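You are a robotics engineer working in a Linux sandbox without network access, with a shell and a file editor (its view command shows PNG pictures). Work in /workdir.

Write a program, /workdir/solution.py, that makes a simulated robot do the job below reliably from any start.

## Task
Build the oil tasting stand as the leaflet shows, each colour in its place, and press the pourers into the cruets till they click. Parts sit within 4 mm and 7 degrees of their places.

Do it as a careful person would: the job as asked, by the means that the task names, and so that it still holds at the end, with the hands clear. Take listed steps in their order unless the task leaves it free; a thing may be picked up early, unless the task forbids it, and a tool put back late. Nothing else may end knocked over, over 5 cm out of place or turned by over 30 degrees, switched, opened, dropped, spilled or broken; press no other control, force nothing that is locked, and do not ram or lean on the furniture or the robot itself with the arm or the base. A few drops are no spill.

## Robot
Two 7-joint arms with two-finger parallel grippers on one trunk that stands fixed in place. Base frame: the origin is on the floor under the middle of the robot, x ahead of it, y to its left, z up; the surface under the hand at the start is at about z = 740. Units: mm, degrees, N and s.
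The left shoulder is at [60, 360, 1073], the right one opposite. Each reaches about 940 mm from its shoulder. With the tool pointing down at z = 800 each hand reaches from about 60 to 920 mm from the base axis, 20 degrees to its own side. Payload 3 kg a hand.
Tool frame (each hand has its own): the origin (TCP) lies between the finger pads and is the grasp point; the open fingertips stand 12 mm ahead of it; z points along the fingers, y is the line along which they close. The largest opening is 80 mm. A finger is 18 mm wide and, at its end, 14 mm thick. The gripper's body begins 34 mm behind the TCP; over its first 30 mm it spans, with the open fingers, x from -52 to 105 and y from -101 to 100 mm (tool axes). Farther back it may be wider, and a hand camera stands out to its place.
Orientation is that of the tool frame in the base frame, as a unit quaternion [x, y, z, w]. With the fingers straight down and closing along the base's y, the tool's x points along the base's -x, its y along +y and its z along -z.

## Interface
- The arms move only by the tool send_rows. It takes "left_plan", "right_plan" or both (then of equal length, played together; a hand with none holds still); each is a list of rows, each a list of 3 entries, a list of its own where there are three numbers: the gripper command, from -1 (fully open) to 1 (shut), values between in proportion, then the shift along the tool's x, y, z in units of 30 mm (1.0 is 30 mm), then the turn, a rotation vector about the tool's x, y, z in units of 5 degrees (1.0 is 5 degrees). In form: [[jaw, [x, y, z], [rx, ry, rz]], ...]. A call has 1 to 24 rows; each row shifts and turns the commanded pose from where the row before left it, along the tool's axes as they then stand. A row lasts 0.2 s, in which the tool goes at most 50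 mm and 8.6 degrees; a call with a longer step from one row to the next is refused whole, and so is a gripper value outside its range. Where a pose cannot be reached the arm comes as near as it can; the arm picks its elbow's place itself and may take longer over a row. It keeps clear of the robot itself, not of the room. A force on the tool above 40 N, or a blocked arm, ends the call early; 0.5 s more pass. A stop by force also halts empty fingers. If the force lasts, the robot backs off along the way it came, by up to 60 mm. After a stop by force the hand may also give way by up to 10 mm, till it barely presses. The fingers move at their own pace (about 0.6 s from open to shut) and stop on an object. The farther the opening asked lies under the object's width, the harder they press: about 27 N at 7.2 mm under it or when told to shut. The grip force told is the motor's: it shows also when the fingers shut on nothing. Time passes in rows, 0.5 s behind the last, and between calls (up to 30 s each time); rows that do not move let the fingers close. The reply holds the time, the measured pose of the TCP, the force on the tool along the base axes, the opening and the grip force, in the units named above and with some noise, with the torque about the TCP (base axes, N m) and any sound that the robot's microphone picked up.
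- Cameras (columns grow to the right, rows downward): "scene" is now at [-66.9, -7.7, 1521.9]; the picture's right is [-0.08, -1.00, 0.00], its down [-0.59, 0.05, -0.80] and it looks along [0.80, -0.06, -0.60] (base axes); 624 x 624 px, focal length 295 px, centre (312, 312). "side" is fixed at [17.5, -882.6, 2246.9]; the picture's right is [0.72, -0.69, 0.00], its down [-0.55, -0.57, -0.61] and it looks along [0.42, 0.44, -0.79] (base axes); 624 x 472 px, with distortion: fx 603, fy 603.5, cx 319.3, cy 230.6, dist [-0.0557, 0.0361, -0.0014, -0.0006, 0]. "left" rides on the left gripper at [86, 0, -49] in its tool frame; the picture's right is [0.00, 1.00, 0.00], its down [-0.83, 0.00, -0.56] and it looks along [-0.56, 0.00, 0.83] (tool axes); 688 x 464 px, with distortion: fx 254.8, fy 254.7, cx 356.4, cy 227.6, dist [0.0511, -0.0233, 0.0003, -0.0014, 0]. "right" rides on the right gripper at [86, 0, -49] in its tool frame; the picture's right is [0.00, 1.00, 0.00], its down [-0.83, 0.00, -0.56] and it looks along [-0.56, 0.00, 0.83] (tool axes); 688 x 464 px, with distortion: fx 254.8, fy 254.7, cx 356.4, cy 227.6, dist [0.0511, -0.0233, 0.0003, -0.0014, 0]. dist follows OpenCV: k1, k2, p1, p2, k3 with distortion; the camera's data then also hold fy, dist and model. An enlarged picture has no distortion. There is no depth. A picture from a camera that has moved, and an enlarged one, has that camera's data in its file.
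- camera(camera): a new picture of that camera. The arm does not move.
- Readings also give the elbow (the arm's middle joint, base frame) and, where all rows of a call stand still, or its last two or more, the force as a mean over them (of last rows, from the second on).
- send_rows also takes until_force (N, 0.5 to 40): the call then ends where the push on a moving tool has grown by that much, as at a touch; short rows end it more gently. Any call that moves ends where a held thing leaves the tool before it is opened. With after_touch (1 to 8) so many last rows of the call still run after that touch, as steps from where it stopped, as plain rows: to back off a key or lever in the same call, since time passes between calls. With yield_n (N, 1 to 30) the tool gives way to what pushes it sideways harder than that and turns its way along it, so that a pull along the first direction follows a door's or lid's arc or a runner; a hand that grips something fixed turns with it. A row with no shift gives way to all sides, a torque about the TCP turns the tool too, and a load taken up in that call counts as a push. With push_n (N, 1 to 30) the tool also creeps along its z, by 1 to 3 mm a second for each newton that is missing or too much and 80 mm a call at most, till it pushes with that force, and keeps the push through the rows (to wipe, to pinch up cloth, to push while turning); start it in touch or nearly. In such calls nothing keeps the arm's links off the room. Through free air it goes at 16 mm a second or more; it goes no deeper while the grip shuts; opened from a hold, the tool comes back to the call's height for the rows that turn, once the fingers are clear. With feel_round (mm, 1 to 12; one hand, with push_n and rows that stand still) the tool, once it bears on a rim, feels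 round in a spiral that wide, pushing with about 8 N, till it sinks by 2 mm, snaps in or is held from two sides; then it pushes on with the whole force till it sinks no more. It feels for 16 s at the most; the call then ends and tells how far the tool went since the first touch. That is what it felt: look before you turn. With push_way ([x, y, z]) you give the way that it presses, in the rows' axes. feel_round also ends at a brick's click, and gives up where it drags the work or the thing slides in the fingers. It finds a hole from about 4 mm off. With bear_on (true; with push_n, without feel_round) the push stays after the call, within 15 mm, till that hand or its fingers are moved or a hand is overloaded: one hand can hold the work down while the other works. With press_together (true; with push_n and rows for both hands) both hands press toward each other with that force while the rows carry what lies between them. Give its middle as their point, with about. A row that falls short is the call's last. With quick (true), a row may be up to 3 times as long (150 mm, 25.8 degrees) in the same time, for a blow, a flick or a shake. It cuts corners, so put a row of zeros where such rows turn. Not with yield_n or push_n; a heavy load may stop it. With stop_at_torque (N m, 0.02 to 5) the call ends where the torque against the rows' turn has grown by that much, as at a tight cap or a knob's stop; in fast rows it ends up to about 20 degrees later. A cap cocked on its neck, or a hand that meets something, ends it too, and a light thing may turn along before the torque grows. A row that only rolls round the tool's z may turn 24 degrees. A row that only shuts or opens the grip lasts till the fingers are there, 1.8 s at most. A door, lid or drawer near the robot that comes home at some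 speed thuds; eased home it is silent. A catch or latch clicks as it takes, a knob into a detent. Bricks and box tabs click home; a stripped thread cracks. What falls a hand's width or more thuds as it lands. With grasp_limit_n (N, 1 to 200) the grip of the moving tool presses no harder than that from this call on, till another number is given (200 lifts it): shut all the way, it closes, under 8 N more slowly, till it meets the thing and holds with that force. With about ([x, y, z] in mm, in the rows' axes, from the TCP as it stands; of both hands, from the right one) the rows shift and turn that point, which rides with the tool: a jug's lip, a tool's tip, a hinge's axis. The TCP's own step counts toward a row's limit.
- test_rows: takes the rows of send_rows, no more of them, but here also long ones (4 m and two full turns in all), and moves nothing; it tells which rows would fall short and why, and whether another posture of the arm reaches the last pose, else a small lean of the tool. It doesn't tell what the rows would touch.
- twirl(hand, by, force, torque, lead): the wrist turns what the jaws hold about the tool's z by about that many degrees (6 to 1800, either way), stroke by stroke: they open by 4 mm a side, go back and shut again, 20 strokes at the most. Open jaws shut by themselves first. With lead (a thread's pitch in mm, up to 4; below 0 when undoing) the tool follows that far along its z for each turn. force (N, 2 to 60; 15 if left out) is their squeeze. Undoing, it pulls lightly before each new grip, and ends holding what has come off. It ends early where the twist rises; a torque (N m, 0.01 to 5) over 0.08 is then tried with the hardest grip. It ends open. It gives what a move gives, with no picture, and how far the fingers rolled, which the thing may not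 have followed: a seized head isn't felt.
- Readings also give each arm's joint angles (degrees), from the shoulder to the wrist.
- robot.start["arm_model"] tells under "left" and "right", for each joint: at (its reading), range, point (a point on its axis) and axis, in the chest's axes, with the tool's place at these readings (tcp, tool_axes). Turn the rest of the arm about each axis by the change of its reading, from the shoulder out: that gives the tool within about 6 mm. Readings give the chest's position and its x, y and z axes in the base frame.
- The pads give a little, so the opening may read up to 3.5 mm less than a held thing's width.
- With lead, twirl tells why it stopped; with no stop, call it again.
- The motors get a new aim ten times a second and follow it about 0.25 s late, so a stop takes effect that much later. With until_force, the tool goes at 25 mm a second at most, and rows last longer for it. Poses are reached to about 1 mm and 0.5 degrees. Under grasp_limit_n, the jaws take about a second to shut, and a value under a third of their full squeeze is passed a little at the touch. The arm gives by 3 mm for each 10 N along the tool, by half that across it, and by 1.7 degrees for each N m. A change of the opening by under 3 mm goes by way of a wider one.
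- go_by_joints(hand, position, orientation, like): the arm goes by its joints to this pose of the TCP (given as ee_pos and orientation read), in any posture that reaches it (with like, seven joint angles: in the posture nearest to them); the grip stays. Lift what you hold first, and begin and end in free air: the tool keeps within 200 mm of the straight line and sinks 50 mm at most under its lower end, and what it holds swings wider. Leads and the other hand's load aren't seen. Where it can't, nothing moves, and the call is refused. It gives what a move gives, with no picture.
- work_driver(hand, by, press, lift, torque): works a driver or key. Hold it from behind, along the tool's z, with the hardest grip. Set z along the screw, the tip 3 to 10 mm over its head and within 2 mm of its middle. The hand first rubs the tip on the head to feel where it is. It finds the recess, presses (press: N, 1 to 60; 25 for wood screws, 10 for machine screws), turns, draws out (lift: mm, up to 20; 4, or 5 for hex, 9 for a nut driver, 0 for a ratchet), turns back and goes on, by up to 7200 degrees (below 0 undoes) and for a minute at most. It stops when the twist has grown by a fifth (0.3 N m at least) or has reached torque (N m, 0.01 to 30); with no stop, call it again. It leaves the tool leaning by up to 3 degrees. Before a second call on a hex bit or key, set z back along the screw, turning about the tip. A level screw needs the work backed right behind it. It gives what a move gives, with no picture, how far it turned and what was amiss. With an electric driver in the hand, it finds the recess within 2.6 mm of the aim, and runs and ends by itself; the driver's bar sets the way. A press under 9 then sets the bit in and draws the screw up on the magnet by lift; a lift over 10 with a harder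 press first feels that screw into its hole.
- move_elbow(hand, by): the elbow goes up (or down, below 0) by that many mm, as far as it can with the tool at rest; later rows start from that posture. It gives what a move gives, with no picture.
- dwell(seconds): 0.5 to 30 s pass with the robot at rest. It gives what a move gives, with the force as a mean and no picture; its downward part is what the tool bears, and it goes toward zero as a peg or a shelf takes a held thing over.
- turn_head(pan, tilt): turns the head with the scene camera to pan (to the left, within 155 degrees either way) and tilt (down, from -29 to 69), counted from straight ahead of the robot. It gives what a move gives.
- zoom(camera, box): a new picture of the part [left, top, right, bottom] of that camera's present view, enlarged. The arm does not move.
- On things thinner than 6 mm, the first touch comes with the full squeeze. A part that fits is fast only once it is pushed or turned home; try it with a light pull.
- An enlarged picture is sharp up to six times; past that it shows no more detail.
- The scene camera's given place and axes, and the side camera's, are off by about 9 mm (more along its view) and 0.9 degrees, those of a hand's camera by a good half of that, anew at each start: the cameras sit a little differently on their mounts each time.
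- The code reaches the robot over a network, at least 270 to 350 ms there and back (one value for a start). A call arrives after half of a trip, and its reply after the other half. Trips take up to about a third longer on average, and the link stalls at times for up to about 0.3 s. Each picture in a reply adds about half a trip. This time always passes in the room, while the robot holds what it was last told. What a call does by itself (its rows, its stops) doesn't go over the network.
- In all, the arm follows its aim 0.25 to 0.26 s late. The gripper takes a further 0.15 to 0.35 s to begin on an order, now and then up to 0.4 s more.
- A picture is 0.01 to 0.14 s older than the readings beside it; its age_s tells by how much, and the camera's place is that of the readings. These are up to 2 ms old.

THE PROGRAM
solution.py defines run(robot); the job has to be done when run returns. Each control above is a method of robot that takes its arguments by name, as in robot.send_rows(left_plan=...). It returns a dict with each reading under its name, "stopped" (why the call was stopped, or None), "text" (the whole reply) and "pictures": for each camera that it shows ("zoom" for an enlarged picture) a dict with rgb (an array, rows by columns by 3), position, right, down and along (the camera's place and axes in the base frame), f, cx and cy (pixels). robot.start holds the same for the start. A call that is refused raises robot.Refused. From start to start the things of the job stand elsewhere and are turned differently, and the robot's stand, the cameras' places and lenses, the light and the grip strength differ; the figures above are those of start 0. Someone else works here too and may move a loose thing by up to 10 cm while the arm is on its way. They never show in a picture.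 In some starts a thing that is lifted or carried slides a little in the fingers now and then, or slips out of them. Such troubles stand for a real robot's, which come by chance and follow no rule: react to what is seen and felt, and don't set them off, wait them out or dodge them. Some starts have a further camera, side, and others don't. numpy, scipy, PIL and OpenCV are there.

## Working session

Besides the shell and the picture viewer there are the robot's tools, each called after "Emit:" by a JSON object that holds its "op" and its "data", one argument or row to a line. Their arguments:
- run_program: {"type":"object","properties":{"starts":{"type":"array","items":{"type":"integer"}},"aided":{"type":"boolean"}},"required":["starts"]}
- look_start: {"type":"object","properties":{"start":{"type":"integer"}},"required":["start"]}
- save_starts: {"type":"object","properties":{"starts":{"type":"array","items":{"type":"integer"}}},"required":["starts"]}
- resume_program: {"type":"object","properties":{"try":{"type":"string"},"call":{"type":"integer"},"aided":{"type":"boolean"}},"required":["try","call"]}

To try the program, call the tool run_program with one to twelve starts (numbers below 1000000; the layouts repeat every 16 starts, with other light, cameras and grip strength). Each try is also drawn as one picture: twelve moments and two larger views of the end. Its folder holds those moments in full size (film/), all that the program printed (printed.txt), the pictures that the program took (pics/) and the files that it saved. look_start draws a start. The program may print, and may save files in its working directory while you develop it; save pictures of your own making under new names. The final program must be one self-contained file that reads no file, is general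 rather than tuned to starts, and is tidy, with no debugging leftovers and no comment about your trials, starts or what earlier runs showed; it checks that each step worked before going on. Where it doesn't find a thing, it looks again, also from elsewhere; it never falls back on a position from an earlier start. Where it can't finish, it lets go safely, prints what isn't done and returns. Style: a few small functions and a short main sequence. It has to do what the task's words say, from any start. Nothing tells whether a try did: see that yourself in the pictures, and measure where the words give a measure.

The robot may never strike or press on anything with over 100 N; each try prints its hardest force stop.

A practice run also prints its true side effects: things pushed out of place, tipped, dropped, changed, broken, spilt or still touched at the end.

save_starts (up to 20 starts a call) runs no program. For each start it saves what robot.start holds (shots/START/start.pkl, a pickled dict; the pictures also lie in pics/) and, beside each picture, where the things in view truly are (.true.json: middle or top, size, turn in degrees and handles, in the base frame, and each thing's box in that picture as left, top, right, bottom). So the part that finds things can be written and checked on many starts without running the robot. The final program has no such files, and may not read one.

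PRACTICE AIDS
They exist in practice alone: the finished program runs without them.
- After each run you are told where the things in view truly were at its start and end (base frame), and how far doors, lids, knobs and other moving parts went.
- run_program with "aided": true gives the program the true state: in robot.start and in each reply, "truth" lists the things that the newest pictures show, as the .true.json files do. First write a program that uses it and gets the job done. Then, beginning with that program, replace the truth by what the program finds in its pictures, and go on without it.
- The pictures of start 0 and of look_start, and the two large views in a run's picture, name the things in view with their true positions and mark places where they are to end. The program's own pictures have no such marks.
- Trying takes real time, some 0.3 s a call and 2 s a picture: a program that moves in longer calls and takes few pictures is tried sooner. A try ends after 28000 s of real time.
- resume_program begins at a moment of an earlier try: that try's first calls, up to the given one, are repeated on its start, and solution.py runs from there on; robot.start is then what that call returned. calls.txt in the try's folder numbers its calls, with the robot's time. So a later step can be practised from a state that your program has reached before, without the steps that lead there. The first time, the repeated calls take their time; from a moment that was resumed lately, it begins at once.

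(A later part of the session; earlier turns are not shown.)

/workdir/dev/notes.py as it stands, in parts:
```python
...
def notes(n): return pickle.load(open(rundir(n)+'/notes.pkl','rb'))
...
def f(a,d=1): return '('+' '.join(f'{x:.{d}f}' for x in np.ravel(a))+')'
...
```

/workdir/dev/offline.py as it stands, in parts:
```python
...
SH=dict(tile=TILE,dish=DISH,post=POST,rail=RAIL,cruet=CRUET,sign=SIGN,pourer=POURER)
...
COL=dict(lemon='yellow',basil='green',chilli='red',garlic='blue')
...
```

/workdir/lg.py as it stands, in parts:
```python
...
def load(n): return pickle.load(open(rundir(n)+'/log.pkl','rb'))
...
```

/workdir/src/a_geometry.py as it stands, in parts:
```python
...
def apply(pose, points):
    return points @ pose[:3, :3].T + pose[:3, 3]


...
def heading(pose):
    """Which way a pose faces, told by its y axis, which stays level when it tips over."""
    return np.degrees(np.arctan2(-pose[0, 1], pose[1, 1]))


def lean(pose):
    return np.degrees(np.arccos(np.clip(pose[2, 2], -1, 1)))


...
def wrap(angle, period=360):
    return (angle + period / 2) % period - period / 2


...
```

Emit:
{"op": "run_program", "data": {
  "starts": [700,701,702,703,704,705,706,707,708,709,714,715],
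  "aided": true
}}

```text
start 700: the program ran to its end; ended at 1226 s after 636 calls; force stops 0; side effects: none; picture: runs/025_start700/film.png
truly, at the start (base frame, mm): oak post middle [728.0, 256.0, 782.0], turned -125.0 degrees; oak post middle [902.0, -252.0, 782.0], turned -52.0 degrees; cruet rail middle [874.0, -40.0, 757.0], turned -94.0 degrees; lemon oil cruet middle [929.0, 293.0, 797.0], turned -98.0 degrees; dipping dish middle [781.0, -278.0, 755.0], turned -77.0 degrees; lemon tile middle [740.0, -465.0, 765.0], turned -90.0 degrees; basil oil cruet middle [828.0, 290.0, 797.0], turned -115.0 degrees; dipping dish middle [642.0, -284.0, 755.0], turned -71.0 degrees; basil tile middle [640.0, -465.0, 765.0], turned -90.0 degrees; chilli oil cruet middle [907.0, 368.0, 797.0], turned -78.0 degrees; dipping dish middle [789.0, -357.0, 755.0], turned -93.0 degrees; chilli tile middle [790.0, -465.0, 765.0], turned -90.0 degrees; garlic oil cruet middle [637.0, 306.0, 797.0], turned -62.0 degrees; dipping dish middle [679.0, -355.0, 755.0], turned -88.0 degrees; garlic tile middle [690.0, -465.0, 765.0], turned -90.0 degrees; tasting sign middle [865.0, -385.0, 855.0], turned -90.0 degrees
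truly, at the end (base frame, mm): oak post middle [755.0, 106.0, 792.0], turned -90.0 degrees; oak post middle [756.0, -206.0, 792.0], turned -90.0 degrees; cruet rail middle [756.0, -51.0, 821.0], turned -90.0 degrees; lemon oil cruet middle [755.0, 52.0, 821.0], turned -113.0 degrees; dipping dish middle [684.0, 52.0, 765.0], turned 10.0 degrees; lemon tile middle [740.0, -465.0, 765.0], turned -90.0 degrees; basil oil cruet middle [757.0, -16.0, 821.0], turned -129.0 degrees; dipping dish middle [686.0, -16.0, 765.0], turned 5.0 degrees; basil tile middle [690.0, -464.0, 767.0], turned 90.0 degrees; chilli oil cruet middle [756.0, -84.0, 821.0], turned -123.0 degrees; dipping dish middle [686.0, -83.0, 765.0], turned -78.0 degrees; chilli tile middle [639.0, -85.0, 770.0], turned -90.0 degrees; garlic oil cruet middle [755.0, -154.0, 821.0], turned -108.0 degrees; dipping dish middle [687.0, -152.0, 765.0], turned -59.0 degrees; garlic tile middle [640.0, -152.0, 770.0], turned -90.0 degrees; tasting sign middle [799.0, -49.0, 860.0], turned -90.0 degrees
drops {'tile': 2, 'dish': 0}
DROP green tile 83 [ 640. -365.  817.]
Trouble: the green tile is no longer in the fingers.
Trouble: the fingers did not close on the green tile.
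Trouble: the fingers did not close on the green tile.
Trouble: the fingers did not close on the green tile.
Trouble: the fingers did not close on the green tile.
Trouble: the fingers did not close on the green tile.
FAILED the tile step cannot be finished
DROP blue dish 230 [ 683. -287.  807.]
Trouble: the blue dish is no longer in the fingers.
The stand is built.
calls 637 robot time 1225.9 cpu 214

start 701: the program ran to its end; ended at 1378 s after 595 calls; force stops 0; side effects: none; picture: runs/025_start701/film.png
truly, at the start (base frame, mm): oak post middle [836.0, 222.0, 782.0], turned -115.0 degrees; oak post middle [890.0, -282.0, 782.0], turned -96.0 degrees; cruet rail middle [881.0, -44.0, 757.0], turned -86.0 degrees; lemon oil cruet middle [944.0, 207.0, 797.0], turned -86.0 degrees; dipping dish middle [786.0, -312.0, 755.0], turned -78.0 degrees; lemon tile middle [740.0, -465.0, 765.0], turned -90.0 degrees; basil oil cruet middle [684.0, 248.0, 797.0], turned -115.0 degrees; dipping dish middle [683.0, -294.0, 755.0], turned -104.0 degrees; basil tile middle [640.0, -465.0, 765.0], turned -90.0 degrees; chilli oil cruet middle [814.0, 282.0, 797.0], turned -77.0 degrees; dipping dish middle [584.0, -303.0, 755.0], turned -73.0 degrees; chilli tile middle [790.0, -465.0, 765.0], turned -90.0 degrees; garlic oil cruet middle [665.0, 372.0, 797.0], turned -82.0 degrees; dipping dish middle [706.0, -391.0, 755.0], turned -76.0 degrees; garlic tile middle [690.0, -465.0, 765.0], turned -90.0 degrees; tasting sign middle [865.0, -385.0, 855.0], turned -90.0 degrees
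truly, at the end (base frame, mm): oak post middle [755.0, 106.0, 792.0], turned -90.0 degrees; oak post middle [756.0, -206.0, 792.0], turned -90.0 degrees; cruet rail middle [756.0, -49.0, 821.0], turned -90.0 degrees; lemon oil cruet middle [756.0, 53.0, 821.0], turned -101.0 degrees; dipping dish middle [686.0, 52.0, 765.0], turned -47.0 degrees; lemon tile middle [639.0, 52.0, 770.0], turned -90.0 degrees; basil oil cruet middle [754.0, -15.0, 821.0], turned -128.0 degrees; dipping dish middle [686.0, -16.0, 765.0], turned -44.0 degrees; basil tile middle [639.0, -15.0, 770.0], turned -90.0 degrees; chilli oil cruet middle [755.0, -82.0, 821.0], turned -106.0 degrees; dipping dish middle [686.0, -84.0, 765.0], turned -118.0 degrees; chilli tile middle [655.0, -286.0, 760.0], turned -109.0 degrees; garlic oil cruet middle [755.0, -151.0, 821.0], turned -127.0 degrees; dipping dish middle [685.0, -151.0, 765.0], turned 51.0 degrees; garlic tile middle [639.0, -152.0, 770.0], turned -90.0 degrees; tasting sign middle [798.0, -50.0, 860.0], turned -90.0 degrees
drops {'tile': 1, 'dish': 0}
DROP red tile 57 [ 664. -203.  817.]
Trouble: the red tile is no longer in the fingers.
Trouble: the red tile is not where it was.
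Trouble: no tile can be found and reached.
Trouble: the red tile is not where it was.
FAILED the tile step cannot be finished
DROP blue dish 175 [ 692. -224.  810.]
Trouble: the blue dish is no longer in the fingers.
The stand is built.
calls 596 robot time 1377.7 cpu 601

start 702: the program ran to its end; ended at 1176 s after 627 calls; force stops 0; side effects: none; picture: runs/025_start702/film.png
truly, at the start (base frame, mm): oak post middle [840.0, 202.0, 782.0], turned -89.0 degrees; oak post middle [820.0, -355.0, 782.0], turned -93.0 degrees; cruet rail middle [872.0, -62.0, 757.0], turned -89.0 degrees; lemon oil cruet middle [929.0, 295.0, 797.0], turned -62.0 degrees; dipping dish middle [743.0, -290.0, 755.0], turned -108.0 degrees; lemon tile middle [740.0, -465.0, 765.0], turned -90.0 degrees; basil oil cruet middle [754.0, 259.0, 797.0], turned -53.0 degrees; dipping dish middle [601.0, -292.0, 755.0], turned -89.0 degrees; basil tile middle [640.0, -465.0, 765.0], turned -90.0 degrees; chilli oil cruet middle [896.0, 387.0, 797.0], turned -76.0 degrees; dipping dish middle [731.0, -366.0, 755.0], turned -107.0 degrees; chilli tile middle [790.0, -465.0, 765.0], turned -90.0 degrees; garlic oil cruet middle [717.0, 338.0, 797.0], turned -104.0 degrees; dipping dish middle [597.0, -385.0, 755.0], turned -58.0 degrees; garlic tile middle [690.0, -465.0, 765.0], turned -90.0 degrees; tasting sign middle [865.0, -385.0, 855.0], turned -90.0 degrees
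truly, at the end (base frame, mm): oak post middle [754.0, 104.0, 792.0], turned -90.0 degrees; oak post middle [755.0, -208.0, 792.0], turned -90.0 degrees; cruet rail middle [754.0, -52.0, 821.0], turned -90.0 degrees; lemon oil cruet middle [754.0, 51.0, 821.0], turned -81.0 degrees; dipping dish middle [685.0, 50.0, 765.0], turned -77.0 degrees; lemon tile middle [638.0, 50.0, 770.0], turned -90.0 degrees; basil oil cruet middle [754.0, -18.0, 821.0], turned -68.0 degrees; dipping dish middle [685.0, -17.0, 765.0], turned -53.0 degrees; basil tile middle [639.0, -18.0, 770.0], turned -90.0 degrees; chilli oil cruet middle [755.0, -87.0, 821.0], turned -120.0 degrees; dipping dish middle [685.0, -85.0, 765.0], turned -32.0 degrees; chilli tile middle [638.0, -86.0, 770.0], turned -90.0 degrees; garlic oil cruet middle [753.0, -154.0, 821.0], turned -148.0 degrees; dipping dish middle [685.0, -153.0, 765.0], turned 61.0 degrees; garlic tile middle [638.0, -153.0, 770.0], turned -90.0 degrees; tasting sign middle [797.0, -51.0, 860.0], turned -90.0 degrees
Trouble: the blue tile is no longer in the fingers.
drops {'tile': 0, 'dish': 2}
DROP blue tile 73 [ 667. -341.  804.]
Trouble: the blue tile is no longer in the fingers.
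DROP green dish 272 [ 616. -244.  810.]
Trouble: the green dish is no longer in the fingers.
The stand is built.
calls 628 robot time 1176.1 cpu 172

start 703: the program ran to its end; ended at 1053 s after 546 calls; force stops 0; side effects: none; picture: runs/025_start703/film.png
truly, at the start (base frame, mm): oak post middle [800.0, 250.0, 782.0], turned -99.0 degrees; oak post middle [845.0, -287.0, 782.0], turned -114.0 degrees; cruet rail middle [881.0, -47.0, 757.0], turned -92.0 degrees; lemon oil cruet middle [859.0, 250.0, 797.0], turned -67.0 degrees; dipping dish middle [702.0, -306.0, 755.0], turned -98.0 degrees; lemon tile middle [740.0, -465.0, 765.0], turned -90.0 degrees; basil oil cruet middle [656.0, 247.0, 797.0], turned -89.0 degrees; dipping dish middle [605.0, -298.0, 755.0], turned -90.0 degrees; basil tile middle [640.0, -465.0, 765.0], turned -90.0 degrees; chilli oil cruet middle [877.0, 370.0, 797.0], turned -116.0 degrees; dipping dish middle [787.0, -395.0, 755.0], turned -102.0 degrees; chilli tile middle [790.0, -465.0, 765.0], turned -90.0 degrees; garlic oil cruet middle [696.0, 383.0, 797.0], turned -70.0 degrees; dipping dish middle [670.0, -382.0, 755.0], turned -109.0 degrees; garlic tile middle [690.0, -465.0, 765.0], turned -90.0 degrees; tasting sign middle [865.0, -385.0, 855.0], turned -90.0 degrees
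truly, at the end (base frame, mm): oak post middle [755.0, 105.0, 792.0], turned -90.0 degrees; oak post middle [755.0, -206.0, 792.0], turned -90.0 degrees; cruet rail middle [755.0, -51.0, 821.0], turned -90.0 degrees; lemon oil cruet middle [753.0, 51.0, 822.0], turned -82.0 degrees; dipping dish middle [685.0, 52.0, 765.0], turned -71.0 degrees; lemon tile middle [639.0, 52.0, 770.0], turned -90.0 degrees; basil oil cruet middle [756.0, -18.0, 821.0], turned -104.0 degrees; dipping dish middle [686.0, -16.0, 765.0], turned -74.0 degrees; basil tile middle [639.0, -16.0, 770.0], turned -90.0 degrees; chilli oil cruet middle [755.0, -86.0, 821.0], turned -146.0 degrees; dipping dish middle [685.0, -84.0, 765.0], turned -42.0 degrees; chilli tile middle [639.0, -84.0, 770.0], turned -90.0 degrees; garlic oil cruet middle [754.0, -152.0, 821.0], turned -116.0 degrees; dipping dish middle [685.0, -152.0, 765.0], turned -79.0 degrees; garlic tile middle [639.0, -152.0, 770.0], turned -90.0 degrees; tasting sign middle [798.0, -50.0, 860.0], turned -89.0 degrees
drops {'tile': 1, 'dish': 2}
DROP red tile 61 [ 701. -369.  816.]
Trouble: the red tile is no longer in the fingers.
DROP yellow dish 176 [686.  53. 775.]
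Trouble: the yellow dish is no longer in the fingers.
Trouble: the oak rail is no longer in the fingers.
The stand is built.
calls 547 robot time 1053.2 cpu 316

start 704: the program ran to its end; ended at 1211 s after 573 calls; force stops 0; side effects: none; picture: runs/025_start704/film.png
truly, at the start (base frame, mm): oak post middle [848.0, 142.0, 782.0], turned -98.0 degrees; oak post middle [883.0, -280.0, 782.0], turned -117.0 degrees; cruet rail middle [883.0, -76.0, 757.0], turned -92.0 degrees; lemon oil cruet middle [827.0, 255.0, 797.0], turned -85.0 degrees; dipping dish middle [695.0, -299.0, 755.0], turned -79.0 degrees; lemon tile middle [740.0, -465.0, 765.0], turned -90.0 degrees; basil oil cruet middle [668.0, 296.0, 797.0], turned -106.0 degrees; dipping dish middle [572.0, -210.0, 755.0], turned -115.0 degrees; basil tile middle [640.0, -465.0, 765.0], turned -90.0 degrees; chilli oil cruet middle [836.0, 407.0, 797.0], turned -83.0 degrees; dipping dish middle [766.0, -381.0, 755.0], turned -80.0 degrees; chilli tile middle [790.0, -465.0, 765.0], turned -90.0 degrees; garlic oil cruet middle [765.0, 387.0, 797.0], turned -90.0 degrees; dipping dish middle [609.0, -313.0, 755.0], turned -100.0 degrees; garlic tile middle [690.0, -465.0, 765.0], turned -90.0 degrees; tasting sign middle [865.0, -385.0, 855.0], turned -90.0 degrees
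truly, at the end (base frame, mm): oak post middle [754.0, 106.0, 792.0], turned -90.0 degrees; oak post middle [755.0, -206.0, 792.0], turned -90.0 degrees; cruet rail middle [754.0, -50.0, 821.0], turned -90.0 degrees; lemon oil cruet middle [753.0, 53.0, 821.0], turned -100.0 degrees; dipping dish middle [686.0, 52.0, 765.0], turned -76.0 degrees; lemon tile middle [638.0, 52.0, 770.0], turned -90.0 degrees; basil oil cruet middle [755.0, -18.0, 821.0], turned -122.0 degrees; dipping dish middle [686.0, -16.0, 765.0], turned -84.0 degrees; basil tile middle [638.0, -17.0, 770.0], turned -90.0 degrees; chilli oil cruet middle [754.0, -84.0, 821.0], turned -141.0 degrees; dipping dish middle [685.0, -84.0, 765.0], turned -5.0 degrees; chilli tile middle [639.0, -84.0, 770.0], turned -90.0 degrees; garlic oil cruet middle [754.0, -151.0, 821.0], turned -135.0 degrees; dipping dish middle [685.0, -153.0, 765.0], turned -76.0 degrees; garlic tile middle [659.0, -330.0, 743.0], turned -43.0 degrees; tasting sign middle [798.0, -50.0, 860.0], turned -90.0 degrees
drops {'tile': 0, 'dish': 0}
DROP blue tile 48 [ 655. -249.  794.]
Trouble: the blue tile is no longer in the fingers.
Trouble: the blue tile is no longer in the fingers.
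Trouble: no tile can be found and reached.
Trouble: no tile can be found and reached.
FAILED the tile step cannot be finished
DROP blue dish 188 [ 686. -153.  788.]
Trouble: the blue dish is no longer in the fingers.
The stand is built.
calls 574 robot time 1210.8 cpu 340

start 705: the program ran to its end; ended at 1002 s after 525 calls; force stops 0; side effects: none; picture: runs/025_start705/film.png
truly, at the start (base frame, mm): oak post middle [850.0, 165.0, 782.0], turned -103.0 degrees; oak post middle [878.0, -247.0, 782.0], turned -80.0 degrees; cruet rail middle [884.0, -43.0, 757.0], turned -90.0 degrees; lemon oil cruet middle [845.0, 260.0, 797.0], turned -126.0 degrees; dipping dish middle [725.0, -289.0, 755.0], turned -111.0 degrees; lemon tile middle [740.0, -465.0, 765.0], turned -90.0 degrees; basil oil cruet middle [678.0, 304.0, 797.0], turned -60.0 degrees; dipping dish middle [622.0, -294.0, 755.0], turned -72.0 degrees; basil tile middle [640.0, -465.0, 765.0], turned -90.0 degrees; chilli oil cruet middle [833.0, 365.0, 797.0], turned -77.0 degrees; dipping dish middle [727.0, -380.0, 755.0], turned -89.0 degrees; chilli tile middle [790.0, -465.0, 765.0], turned -90.0 degrees; garlic oil cruet middle [712.0, 412.0, 797.0], turned -67.0 degrees; dipping dish middle [639.0, -378.0, 755.0], turned -104.0 degrees; garlic tile middle [690.0, -465.0, 765.0], turned -90.0 degrees; tasting sign middle [865.0, -385.0, 855.0], turned -90.0 degrees
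truly, at the end (base frame, mm): oak post middle [755.0, 106.0, 792.0], turned -90.0 degrees; oak post middle [755.0, -206.0, 792.0], turned -90.0 degrees; cruet rail middle [755.0, -50.0, 821.0], turned -90.0 degrees; lemon oil cruet middle [755.0, 52.0, 821.0], turned -142.0 degrees; dipping dish middle [686.0, 52.0, 765.0], turned -77.0 degrees; lemon tile middle [639.0, 51.0, 770.0], turned -90.0 degrees; basil oil cruet middle [756.0, -17.0, 821.0], turned -75.0 degrees; dipping dish middle [685.0, -16.0, 765.0], turned 40.0 degrees; basil tile middle [639.0, -17.0, 770.0], turned -90.0 degrees; chilli oil cruet middle [755.0, -83.0, 821.0], turned -122.0 degrees; dipping dish middle [686.0, -84.0, 765.0], turned -29.0 degrees; chilli tile middle [639.0, -84.0, 770.0], turned -90.0 degrees; garlic oil cruet middle [756.0, -152.0, 821.0], turned -112.0 degrees; dipping dish middle [685.0, -153.0, 765.0], turned -88.0 degrees; garlic tile middle [640.0, -152.0, 770.0], turned -90.0 degrees; tasting sign middle [798.0, -51.0, 860.0], turned -90.0 degrees
drops {'tile': 3, 'dish': 2}
DROP yellow tile 98 [643.  26. 814.]
Trouble: the yellow tile is no longer in the fingers.
DROP green dish 177 [ 646. -179.  809.]
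Trouble: the green dish is no longer in the fingers.
The stand is built.
calls 526 robot time 1001.4 cpu 159

start 706: the program ran to its end; ended at 1219 s after 643 calls; force stops 0; side effects: none; picture: runs/025_start706/film.png
truly, at the start (base frame, mm): oak post middle [829.0, 190.0, 782.0], turned -76.0 degrees; oak post middle [831.0, -287.0, 782.0], turned -115.0 degrees; cruet rail middle [886.0, -80.0, 757.0], turned -92.0 degrees; lemon oil cruet middle [940.0, 288.0, 797.0], turned -96.0 degrees; dipping dish middle [741.0, -303.0, 755.0], turned -107.0 degrees; lemon tile middle [740.0, -465.0, 765.0], turned -90.0 degrees; basil oil cruet middle [821.0, 281.0, 797.0], turned -76.0 degrees; dipping dish middle [655.0, -304.0, 755.0], turned -120.0 degrees; basil tile middle [640.0, -465.0, 765.0], turned -90.0 degrees; chilli oil cruet middle [838.0, 389.0, 797.0], turned -118.0 degrees; dipping dish middle [801.0, -382.0, 755.0], turned -75.0 degrees; chilli tile middle [790.0, -465.0, 765.0], turned -90.0 degrees; garlic oil cruet middle [628.0, 255.0, 797.0], turned -102.0 degrees; dipping dish middle [608.0, -385.0, 755.0], turned -86.0 degrees; garlic tile middle [690.0, -465.0, 765.0], turned -90.0 degrees; tasting sign middle [865.0, -385.0, 855.0], turned -90.0 degrees
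truly, at the end (base frame, mm): oak post middle [755.0, 106.0, 792.0], turned -91.0 degrees; oak post middle [755.0, -206.0, 792.0], turned -90.0 degrees; cruet rail middle [755.0, -51.0, 821.0], turned -90.0 degrees; lemon oil cruet middle [755.0, 52.0, 821.0], turned -111.0 degrees; dipping dish middle [686.0, 52.0, 765.0], turned -76.0 degrees; lemon tile middle [639.0, 52.0, 770.0], turned -91.0 degrees; basil oil cruet middle [754.0, -17.0, 821.0], turned -90.0 degrees; dipping dish middle [684.0, -17.0, 765.0], turned -105.0 degrees; basil tile middle [639.0, -16.0, 770.0], turned -90.0 degrees; chilli oil cruet middle [754.0, -85.0, 821.0], turned -149.0 degrees; dipping dish middle [684.0, -84.0, 765.0], turned -75.0 degrees; chilli tile middle [639.0, -84.0, 770.0], turned -90.0 degrees; garlic oil cruet middle [755.0, -151.0, 821.0], turned -132.0 degrees; dipping dish middle [685.0, -153.0, 765.0], turned -77.0 degrees; garlic tile middle [639.0, -152.0, 770.0], turned -90.0 degrees; tasting sign middle [798.0, -50.0, 860.0], turned -90.0 degrees
drops {'tile': 2, 'dish': 0}
DROP green tile 86 [639. -15. 775.]
Trouble: the green tile is no longer in the fingers.
DROP blue dish 165 [ 605. -260.  810.]
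Trouble: the blue dish is no longer in the fingers.
Trouble: the red cruet is no longer in the fingers.
Trouble: the green cruet is no longer in the fingers.
The stand is built.
calls 644 robot time 1219.1 cpu 197

start 707: the program ran to its end; ended at 1116 s after 552 calls; force stops 1, the hardest at 40 N; side effects: none; picture: runs/025_start707/film.png
truly, at the start (base frame, mm): oak post middle [837.0, 213.0, 782.0], turned -115.0 degrees; oak post middle [893.0, -275.0, 782.0], turned -108.0 degrees; cruet rail middle [892.0, -49.0, 757.0], turned -89.0 degrees; lemon oil cruet middle [921.0, 269.0, 797.0], turned -117.0 degrees; dipping dish middle [750.0, -303.0, 755.0], turned -61.0 degrees; lemon tile middle [740.0, -465.0, 765.0], turned -90.0 degrees; basil oil cruet middle [757.0, 285.0, 797.0], turned -103.0 degrees; dipping dish middle [662.0, -292.0, 755.0], turned -119.0 degrees; basil tile middle [640.0, -465.0, 765.0], turned -90.0 degrees; chilli oil cruet middle [833.0, 324.0, 797.0], turned -104.0 degrees; dipping dish middle [732.0, -397.0, 755.0], turned -112.0 degrees; chilli tile middle [790.0, -465.0, 765.0], turned -90.0 degrees; garlic oil cruet middle [674.0, 300.0, 797.0], turned -129.0 degrees; dipping dish middle [574.0, -385.0, 755.0], turned -119.0 degrees; garlic tile middle [690.0, -465.0, 765.0], turned -90.0 degrees; tasting sign middle [865.0, -385.0, 855.0], turned -90.0 degrees
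truly, at the end (base frame, mm): oak post middle [755.0, 106.0, 792.0], turned -90.0 degrees; oak post middle [754.0, -206.0, 792.0], turned -90.0 degrees; cruet rail middle [754.0, -50.0, 821.0], turned -90.0 degrees; lemon oil cruet middle [753.0, 52.0, 821.0], turned -132.0 degrees; dipping dish middle [685.0, 53.0, 765.0], turned -22.0 degrees; lemon tile middle [639.0, 52.0, 770.0], turned -91.0 degrees; basil oil cruet middle [754.0, -17.0, 821.0], turned -117.0 degrees; dipping dish middle [685.0, -16.0, 765.0], turned -88.0 degrees; basil tile middle [639.0, -17.0, 770.0], turned -90.0 degrees; chilli oil cruet middle [752.0, -84.0, 822.0], turned -134.0 degrees; dipping dish middle [685.0, -85.0, 765.0], turned -7.0 degrees; chilli tile middle [639.0, -85.0, 770.0], turned -90.0 degrees; garlic oil cruet middle [755.0, -153.0, 821.0], turned -159.0 degrees; dipping dish middle [686.0, -152.0, 765.0], turned -104.0 degrees; garlic tile middle [639.0, -152.0, 770.0], turned -90.0 degrees; tasting sign middle [798.0, -51.0, 860.0], turned -90.0 degrees
drops {'tile': 0, 'dish': 3}
DROP blue tile 47 [ 640. -153.  774.]
Trouble: the blue tile is no longer in the fingers.
DROP yellow dish 229 [686.  50. 812.]
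Trouble: the yellow dish is no longer in the fingers.
The stand is built.
calls 553 robot time 1115.8 cpu 179

start 708: the program ran to its end; ended at 1071 s after 554 calls; force stops 0; side effects: none; picture: runs/025_start708/film.png
truly, at the start (base frame, mm): oak post middle [900.0, 146.0, 782.0], turned -70.0 degrees; oak post middle [820.0, -312.0, 782.0], turned -100.0 degrees; cruet rail middle [869.0, -69.0, 757.0], turned -92.0 degrees; lemon oil cruet middle [901.0, 248.0, 797.0], turned -76.0 degrees; dipping dish middle [725.0, -281.0, 755.0], turned -53.0 degrees; lemon tile middle [740.0, -465.0, 765.0], turned -90.0 degrees; basil oil cruet middle [831.0, 283.0, 797.0], turned -75.0 degrees; dipping dish middle [557.0, -252.0, 755.0], turned -91.0 degrees; basil tile middle [640.0, -465.0, 765.0], turned -90.0 degrees; chilli oil cruet middle [748.0, 285.0, 797.0], turned -101.0 degrees; dipping dish middle [708.0, -380.0, 755.0], turned -79.0 degrees; chilli tile middle [790.0, -465.0, 765.0], turned -90.0 degrees; garlic oil cruet middle [757.0, 386.0, 797.0], turned -97.0 degrees; dipping dish middle [580.0, -370.0, 755.0], turned -100.0 degrees; garlic tile middle [690.0, -465.0, 765.0], turned -90.0 degrees; tasting sign middle [865.0, -385.0, 855.0], turned -90.0 degrees
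truly, at the end (base frame, mm): oak post middle [756.0, 106.0, 792.0], turned -90.0 degrees; oak post middle [755.0, -206.0, 792.0], turned -91.0 degrees; cruet rail middle [755.0, -51.0, 821.0], turned -90.0 degrees; lemon oil cruet middle [756.0, 51.0, 821.0], turned -90.0 degrees; dipping dish middle [686.0, 53.0, 765.0], turned 19.0 degrees; lemon tile middle [639.0, 53.0, 770.0], turned -90.0 degrees; basil oil cruet middle [755.0, -17.0, 821.0], turned -90.0 degrees; dipping dish middle [685.0, -16.0, 765.0], turned -61.0 degrees; basil tile middle [639.0, -15.0, 770.0], turned -90.0 degrees; chilli oil cruet middle [756.0, -86.0, 821.0], turned -117.0 degrees; dipping dish middle [686.0, -84.0, 765.0], turned -19.0 degrees; chilli tile middle [639.0, -84.0, 770.0], turned -91.0 degrees; garlic oil cruet middle [754.0, -153.0, 821.0], turned -143.0 degrees; dipping dish middle [686.0, -152.0, 765.0], turned -55.0 degrees; garlic tile middle [639.0, -151.0, 770.0], turned -90.0 degrees; tasting sign middle [798.0, -51.0, 860.0], turned -90.0 degrees
drops {'tile': 2, 'dish': 0}
DROP green tile 82 [ 639. -215.  814.]
Trouble: the green tile is no longer in the fingers.
DROP blue dish 151 [ 654. -217.  809.]
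Trouble: the blue dish is no longer in the fingers.
The stand is built.
calls 555 robot time 1070.4 cpu 183

start 709: the program ran to its end; ended at 1123 s after 589 calls; force stops 0; side effects: none; picture: runs/025_start709/film.png
truly, at the start (base frame, mm): oak post middle [830.0, 179.0, 782.0], turned -76.0 degrees; oak post middle [860.0, -269.0, 782.0], turned -102.0 degrees; cruet rail middle [867.0, -64.0, 757.0], turned -90.0 degrees; lemon oil cruet middle [926.0, 230.0, 797.0], turned -99.0 degrees; dipping dish middle [797.0, -299.0, 755.0], turned -113.0 degrees; lemon tile middle [740.0, -465.0, 765.0], turned -90.0 degrees; basil oil cruet middle [856.0, 247.0, 797.0], turned -115.0 degrees; dipping dish middle [656.0, -272.0, 755.0], turned -88.0 degrees; basil tile middle [640.0, -465.0, 765.0], turned -90.0 degrees; chilli oil cruet middle [777.0, 250.0, 797.0], turned -68.0 degrees; dipping dish middle [721.0, -378.0, 755.0], turned -106.0 degrees; chilli tile middle [790.0, -465.0, 765.0], turned -90.0 degrees; garlic oil cruet middle [703.0, 367.0, 797.0], turned -79.0 degrees; dipping dish middle [617.0, -367.0, 755.0], turned -59.0 degrees; garlic tile middle [690.0, -465.0, 765.0], turned -90.0 degrees; tasting sign middle [865.0, -385.0, 855.0], turned -90.0 degrees
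truly, at the end (base frame, mm): oak post middle [755.0, 106.0, 792.0], turned -90.0 degrees; oak post middle [756.0, -206.0, 792.0], turned -90.0 degrees; cruet rail middle [755.0, -51.0, 821.0], turned -90.0 degrees; lemon oil cruet middle [754.0, 52.0, 821.0], turned -114.0 degrees; dipping dish middle [685.0, 53.0, 765.0], turned -83.0 degrees; lemon tile middle [639.0, 51.0, 770.0], turned -90.0 degrees; basil oil cruet middle [755.0, -18.0, 821.0], turned -130.0 degrees; dipping dish middle [686.0, -16.0, 765.0], turned 2.0 degrees; basil tile middle [640.0, -16.0, 770.0], turned -90.0 degrees; chilli oil cruet middle [755.0, -86.0, 821.0], turned -97.0 degrees; dipping dish middle [686.0, -83.0, 765.0], turned -37.0 degrees; chilli tile middle [640.0, -84.0, 770.0], turned -90.0 degrees; garlic oil cruet middle [755.0, -153.0, 821.0], turned -127.0 degrees; dipping dish middle [686.0, -152.0, 765.0], turned -29.0 degrees; garlic tile middle [705.0, -438.0, 759.0], turned -90.0 degrees; tasting sign middle [799.0, -49.0, 860.0], turned -90.0 degrees
drops {'tile': 0, 'dish': 1}
DROP blue tile 48 [ 671. -369.  798.]
Trouble: the blue tile is no longer in the fingers.
Trouble: no tile can be found and reached.
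Trouble: no tile can be found and reached.
FAILED the tile step cannot be finished
DROP red dish 174 [687. -85. 778.]
Trouble: the red dish is no longer in the fingers.
The stand is built.
calls 590 robot time 1122.6 cpu 172

start 714: the program ran to its end; ended at 1412 s after 677 calls; force stops 0; side effects: none; picture: runs/025_start714/film.png
truly, at the start (base frame, mm): oak post middle [844.0, 187.0, 782.0], turned -75.0 degrees; oak post middle [825.0, -269.0, 782.0], turned -88.0 degrees; cruet rail middle [875.0, -50.0, 757.0], turned -90.0 degrees; lemon oil cruet middle [920.0, 263.0, 797.0], turned -91.0 degrees; dipping dish middle [739.0, -302.0, 755.0], turned -78.0 degrees; lemon tile middle [740.0, -465.0, 765.0], turned -90.0 degrees; basil oil cruet middle [753.0, 243.0, 797.0], turned -103.0 degrees; dipping dish middle [581.0, -196.0, 755.0], turned -80.0 degrees; basil tile middle [640.0, -465.0, 765.0], turned -90.0 degrees; chilli oil cruet middle [901.0, 336.0, 797.0], turned -118.0 degrees; dipping dish middle [617.0, -289.0, 755.0], turned -83.0 degrees; chilli tile middle [790.0, -465.0, 765.0], turned -90.0 degrees; garlic oil cruet middle [635.0, 399.0, 797.0], turned -99.0 degrees; dipping dish middle [610.0, -375.0, 755.0], turned -98.0 degrees; garlic tile middle [690.0, -465.0, 765.0], turned -90.0 degrees; tasting sign middle [865.0, -385.0, 855.0], turned -90.0 degrees
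truly, at the end (base frame, mm): oak post middle [755.0, 106.0, 792.0], turned -90.0 degrees; oak post middle [756.0, -206.0, 792.0], turned -89.0 degrees; cruet rail middle [755.0, -50.0, 821.0], turned -90.0 degrees; lemon oil cruet middle [754.0, 53.0, 821.0], turned -106.0 degrees; dipping dish middle [685.0, 53.0, 765.0], turned -18.0 degrees; lemon tile middle [639.0, 51.0, 770.0], turned -90.0 degrees; basil oil cruet middle [755.0, -17.0, 821.0], turned -118.0 degrees; dipping dish middle [684.0, -16.0, 765.0], turned 157.0 degrees; basil tile middle [639.0, -16.0, 770.0], turned -90.0 degrees; chilli oil cruet middle [754.0, -85.0, 821.0], turned -162.0 degrees; dipping dish middle [686.0, -84.0, 765.0], turned -53.0 degrees; chilli tile middle [640.0, -84.0, 770.0], turned 90.0 degrees; garlic oil cruet middle [755.0, -152.0, 821.0], turned -143.0 degrees; dipping dish middle [686.0, -153.0, 765.0], turned -98.0 degrees; garlic tile middle [640.0, -153.0, 770.0], turned -90.0 degrees; tasting sign middle [798.0, -50.0, 860.0], turned -89.0 degrees
drops {'tile': 1, 'dish': 2}
DROP red tile 65 [ 714. -442.  816.]
Trouble: the red tile is no longer in the fingers.
Trouble: the fingers did not close on the red tile.
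Trouble: the right arm falls short.
DROP green dish 290 [682. -17. 810.]
Trouble: the green dish is no longer in the fingers.
The stand is built.
calls 678 robot time 1411.4 cpu 433

start 715: the program ran to its end; ended at 1127 s after 558 calls; force stops 0; side effects: none; picture: runs/025_start715/film.png
truly, at the start (base frame, mm): oak post middle [852.0, 200.0, 782.0], turned -61.0 degrees; oak post middle [897.0, -264.0, 782.0], turned -104.0 degrees; cruet rail middle [887.0, -50.0, 757.0], turned -83.0 degrees; lemon oil cruet middle [847.0, 278.0, 797.0], turned -64.0 degrees; dipping dish middle [788.0, -315.0, 755.0], turned -103.0 degrees; lemon tile middle [740.0, -465.0, 765.0], turned -90.0 degrees; basil oil cruet middle [744.0, 281.0, 797.0], turned -82.0 degrees; dipping dish middle [583.0, -203.0, 755.0], turned -89.0 degrees; basil tile middle [640.0, -465.0, 765.0], turned -90.0 degrees; chilli oil cruet middle [877.0, 394.0, 797.0], turned -79.0 degrees; dipping dish middle [716.0, -394.0, 755.0], turned -121.0 degrees; chilli tile middle [790.0, -465.0, 765.0], turned -90.0 degrees; garlic oil cruet middle [761.0, 371.0, 797.0], turned -72.0 degrees; dipping dish middle [648.0, -308.0, 755.0], turned -122.0 degrees; garlic tile middle [690.0, -465.0, 765.0], turned -90.0 degrees; tasting sign middle [865.0, -385.0, 855.0], turned -90.0 degrees
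truly, at the end (base frame, mm): oak post middle [754.0, 105.0, 793.0], turned -90.0 degrees; oak post middle [755.0, -206.0, 793.0], turned -91.0 degrees; cruet rail middle [754.0, -50.0, 821.0], turned -90.0 degrees; lemon oil cruet middle [753.0, 51.0, 821.0], turned -80.0 degrees; dipping dish middle [684.0, 52.0, 765.0], turned -52.0 degrees; lemon tile middle [740.0, -465.0, 765.0], turned -90.0 degrees; basil oil cruet middle [753.0, -17.0, 821.0], turned -95.0 degrees; dipping dish middle [685.0, -15.0, 765.0], turned -43.0 degrees; basil tile middle [640.0, -465.0, 765.0], turned -90.0 degrees; chilli oil cruet middle [753.0, -83.0, 821.0], turned -125.0 degrees; dipping dish middle [686.0, -84.0, 765.0], turned -105.0 degrees; chilli tile middle [719.0, -556.0, 762.0], turned -91.0 degrees; garlic oil cruet middle [754.0, -154.0, 821.0], turned -117.0 degrees; dipping dish middle [685.0, -152.0, 765.0], turned -123.0 degrees; garlic tile middle [639.0, -152.0, 770.0], turned -90.0 degrees; tasting sign middle [798.0, -51.0, 860.0], turned -90.0 degrees
drops {'tile': 1, 'dish': 3}
DROP red tile 61 [ 704. -394.  816.]
Trouble: the red tile is no longer in the fingers.
Trouble: the fingers did not close on the red tile.
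Trouble: the fingers did not close on the red tile.
Trouble: the fingers did not close on the red tile.
Trouble: the fingers did not close on the red tile.
Trouble: the fingers did not close on the red tile.
FAILED the tile step cannot be finished
DROP yellow dish 238 [691. -22. 808.]
Trouble: the yellow dish is no longer in the fingers.
The stand is built.
calls 559 robot time 1127.1 cpu 200
```

```bash
cd /workdir; export OMP_NUM_THREADS=1 OPENBLAS_NUM_THREADS=1; python3 dev/t_end.py 25 | cut -c1-130; cat > dev/t_story.py <<'EOF'
"""What happened to a dropped part: RUN START name"""
from notes import *
n=(int(sys.argv[1]),int(sys.argv[2])); name=sys.argv[3]; L=load(n); kind=name.split()[-1]
word={v:k for k,v in COL.items()}.get(name.split()[0],'') if kind!='dish' else ''
first=[e['call'] for e in notes(n) if e['tag']=='trouble' and name in e['more'][0]][0]; prev=None; count=0
for e in notes(n):
    if e['call']<first or e['name']!=name and not(e['tag']=='trouble' and kind in e['more'][0]) or e['tag'] in('fallen','aim'): continue
    s=f"{e['call']} {e['tag']}"
    if e['tag']=='trouble': s+=' '+e['more'][0]
    elif e['tag'] in('down','lowered','yield','felt'): s+=' d'+f((e['pose']-e['expected'])[:3,3])
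    elif e['tag']=='plan': s+=f" {e['value']:.1f} {e['more'][0]} grip{e['more'][1]} to {None if e['expected'] is None else (f(e['expected'][:3,3],0),round(lean(e['expected'])))}"
    else:
        s+=f" {np.ravel(e['value'])[0]:.2f}"
        if e['pose'] is not None: s+=f" mid{f(apply(e['pose'],SH[kind].middle),0)} h{heading(e['pose']):.0f} lean{lean(e['pose']):.0f}"
    T=[t for t in L[e['call']][2].get('truth',[]) if t['name'].startswith(word) and t['name'].endswith(kind)] if word else []
    if T and T[0]!=prev: prev=T[0]; s+=f"   TRUE{f(prev['centre'],0)} h{wrap(prev['yaw']+90):.0f} tilt{prev['tilt']}"
    print(s); count+=1
    if count>int(sys.argv[4]) if len(sys.argv)>4 else count>22: break
EOF
for a in "700 green" "701 red" "704 blue" "709 blue" "715 red"; do set -- $a; echo "== $1"; python3 dev/t_story.py 25 $1 "$2 tile" 16; done
```

```text
700 board (-0.3 0.0) rail (0.3 -1.0) RLLL cruets (-1 -2) (0 0) (1 0) (-1 0) worst 2.1 post tilt [0, 0]
701 board (-0.6 0.3) rail (0.6 0.7) LLLL cruets (-0 1) (-0 2) (-1 1) (1 1) worst 1.8 post tilt [0, 0]
702 board (-1.4 -1.5) rail (-0.6 -0.5) LLLL cruets (-2 -0) (0 -2) (-1 -0) (-1 0) worst 1.7 post tilt [0, 0]
703 board (-0.9 0.0) rail (-0.1 -1.0) LLLL cruets (-1 0) (-0 -2) (1 -2) (-2 -1) worst 2.3 post tilt [0, 0]
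704 board (-1.0 -0.3) rail (-1.0 0.3) LLLL cruets (-1 1) (-1 0) (0 -2) (-2 1) worst 2.4 post tilt [0, 0]
705 board (-0.6 -0.4) rail (-0.4 0.4) LLLL cruets (1 0) (-0 1) (1 -1) (-0 0) worst 1.4 post tilt [0, 0]
706 board (-1.1 -0.2) rail (0.1 -0.8) RLLLLL cruets (0 1) (-1 -1) (-1 -1) (0 0) worst 1.3 post tilt [0, 0]
707 board (-0.9 -0.2) rail (-1.1 0.2) LLLL cruets (-0 -1) (-3 0) (-1 -1) (-2 0) worst 3.1 post tilt [0, 0]
708 board (-0.6 0.5) rail (-0.4 -1.5) LLLL cruets (-1 -2) (1 -2) (-0 -2) (1 -2) worst 2.6 post tilt [0, 0]
709 board (-0.3 0.1) rail (-0.7 -1.1) LLLL cruets (-1 -1) (-1 -2) (-1 -2) (-2 -0) worst 2.3 post tilt [0, 0]
714 board (-0.6 -0.2) rail (-0.4 0.2) LLLL cruets (-0 0) (-1 -1) (-0 -1) (-1 1) worst 1.9 post tilt [0, 0]
715 board (-1.0 0.2) rail (-1.0 -0.2) LLLL cruets (-1 -2) (-2 1) (-2 -1) (-2 -1) worst 2.4 post tilt [0, 1]
== 700
85 trouble the green tile is no longer in the fingers   TRUE(640 -469 772) h0 tilt69
97 search 0.50 mid(637 -472 767) h-179 lean26
98 plan 21.9 right grip9 to ('(691 -465 745)', 0)
102 pre 0.66 mid(638 -472 767) h-179 lean26
104 down d(-0.3 1.1 -0.1)
109 head 0.04 mid(690 -452 789) h-0 lean16   TRUE(690 -464 804) h1 tilt95
110 hold 0.63 mid(691 -465 805) h-0 lean1
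114 lowered d(0.5 -0.0 5.2)   TRUE(690 -464 769) h1 tilt96
115 yield d(0.6 0.2 5.0)   TRUE(690 -464 769) h3 tilt96
118 plan 4.8 right grip1 to None   TRUE(690 -463 767) h-180 tilt90
121 pre 0.63 mid(690 -462 764) h-0 lean0
123 down d(0.6 0.0 -2.7)
126 trouble the fingers did not close on the green tile   TRUE(690 -462 767) h-180 tilt90
137 pre 0.62 mid(690 -464 764) h-0 lean0
138 plan 4.8 right grip1 to None
141 pre 0.62 mid(689 -461 764) h-0 lean0
143 down d(0.4 0.7 1.4)
== 701
59 trouble the red tile is no longer in the fingers   TRUE(655 -286 760) h-19 tilt0
70 search 0.60 mid(656 -285 765) h-19 lean0
71 plan 4.6 right grip1 to None
74 pre 0.49 mid(643 -281 754) h-18 lean27
75 plan 9.5 right grip1 to None
78 pre 0.31 mid(654 -293 776) h-78 lean73
79 plan 13.2 right grip3 to None
82 pre 0.64 mid(654 -288 765) h-18 lean0
83 plan 4.5 right grip1 to None
86 pre 0.48 mid(644 -282 759) h-18 lean30
87 plan 5.7 right grip1 to None
90 pre 0.21 mid(661 -298 781) h119 lean113
90 trouble the red tile is not where it was
101 pre 0.49 mid(653 -287 757) h-8 lean88
146 trouble no tile can be found and reached
157 pre 0.61 mid(656 -287 765) h-18 lean0
158 plan 4.6 right grip1 to None
== 704
50 trouble the blue tile is no longer in the fingers   TRUE(664 -322 760) h0 tilt0
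61 search 0.66 mid(665 -320 764) h-0 lean0
62 plan 4.4 right grip1 to None
66 pre 0.55 mid(664 -322 759) h-180 lean0
67 plan 11.6 right grip1 to None
71 pre 0.73 mid(663 -322 759) h180 lean0
73 down d(0.1 0.7 -0.0)
77 trouble the blue tile is no longer in the fingers   TRUE(659 -330 743) h47 tilt90
89 search 0.53 mid(658 -330 759) h47 lean90
161 trouble no tile can be found and reached
174 pre 0.51 mid(664 -330 759) h47 lean90
175 plan 20.0 right grip6 to ('(622 -369 742)', 90)
178 pre 0.67 mid(666 -334 756) h48 lean92
178 trouble no tile can be found and reached
== 709
50 trouble the blue tile is no longer in the fingers   TRUE(705 -438 759) h0 tilt90
64 search 0.64 mid(704 -438 759) h-1 lean91
126 trouble no tile can be found and reached
139 pre 0.71 mid(705 -439 758) h0 lean89
139 trouble no tile can be found and reached
== 715
63 trouble the red tile is no longer in the fingers   TRUE(718 -552 762) h-177 tilt90
75 search 0.57 mid(720 -549 764) h-2 lean0
76 plan 4.9 right grip1 to None
80 pre 0.59 mid(720 -550 764) h-0 lean0
82 down d(0.8 -0.8 -1.2)
85 trouble the fingers did not close on the red tile   TRUE(718 -551 762) h-1 tilt90
96 pre 0.56 mid(720 -553 764) h-0 lean0
97 plan 5.1 right grip1 to None
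100 pre 0.59 mid(720 -549 764) h-0 lean0
102 down d(-0.2 -0.2 -0.5)
105 trouble the fingers did not close on the red tile   TRUE(719 -549 762) h-1 tilt90
120 pre 0.55 mid(720 -552 764) h-0 lean0
121 plan 5.1 right grip1 to None
125 pre 0.58 mid(720 -551 764) h-0 lean0
127 down d(0.6 -0.8 -0.8)
130 trouble the fingers did not close on the red tile   TRUE(719 -552 762) h-1 tilt90
142 pre 0.56 mid(720 -555 764) h-1 lean0
```

```bash
cd /workdir; export OMP_NUM_THREADS=1 OPENBLAS_NUM_THREADS=1; rm -f v/a.png; python3 dev/notes.py "
ims=[cv2.imread(picfile((25,s),i)) for s,i in ((700,101),(700,120),(701,73),(704,70),(715,79),(709,136))]
sheet(ims,3,.75)
n=(25,709); e=note_at(n,139,'trouble'); b=restore(n,e); b.rooms={}; b.step=TILES
for a in b.arms: a.pose=a.rest
part=[p for p in b.parts if str(p)=='blue tile'][0]; print(part.pose.round(2), part.shape.lowest(part.pose)-b.table)
W=holds(b,part,part.pose); print([(round(c,1),a.side,TILES.grips.index(g),rotvec(part.pose@h@turn(x=180)).round()) for c,a,g,h in W][:10])
print([r[:3,3].round() for r in vacant_racks(b,part)])
here=neighbours(b,part,part.pose); arm=b.arms[1]
for k,g in enumerate(TILES.grips):
  if lean(part.pose@g.frame)<50:
    for p in g.pitches[::4]:
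      for h in g.hands(p):
        t,off=taking(part,part.pose,g,h); print(k,p,round(heading(t)+180),round(strain(arm,t),1),round(headroom(b,t,corners_of(finger_boxes(g.opening))),1),round(clearance(b,arm,[t],g.opening,here),1),end=' | ')
    print()
"
```

```text
Traceback (most recent call last):
  File "/workdir/dev/notes.py", line 65, in <module>
    if __name__=='__main__': exec(sys.argv[1])
                             ~~~~^^^^^^^^^^^^^
  File "<string>", line 2, in <module>
  File "/workdir/lg.py", line 11, in picfile
    def picfile(n,i): return picmap(n)[i]
                             ~~~~~~~~~^^^
KeyError: 136
```

View /workdir/v/a.png

```text
The path /workdir/v/a.png does not exist. Please provide a valid path.
```

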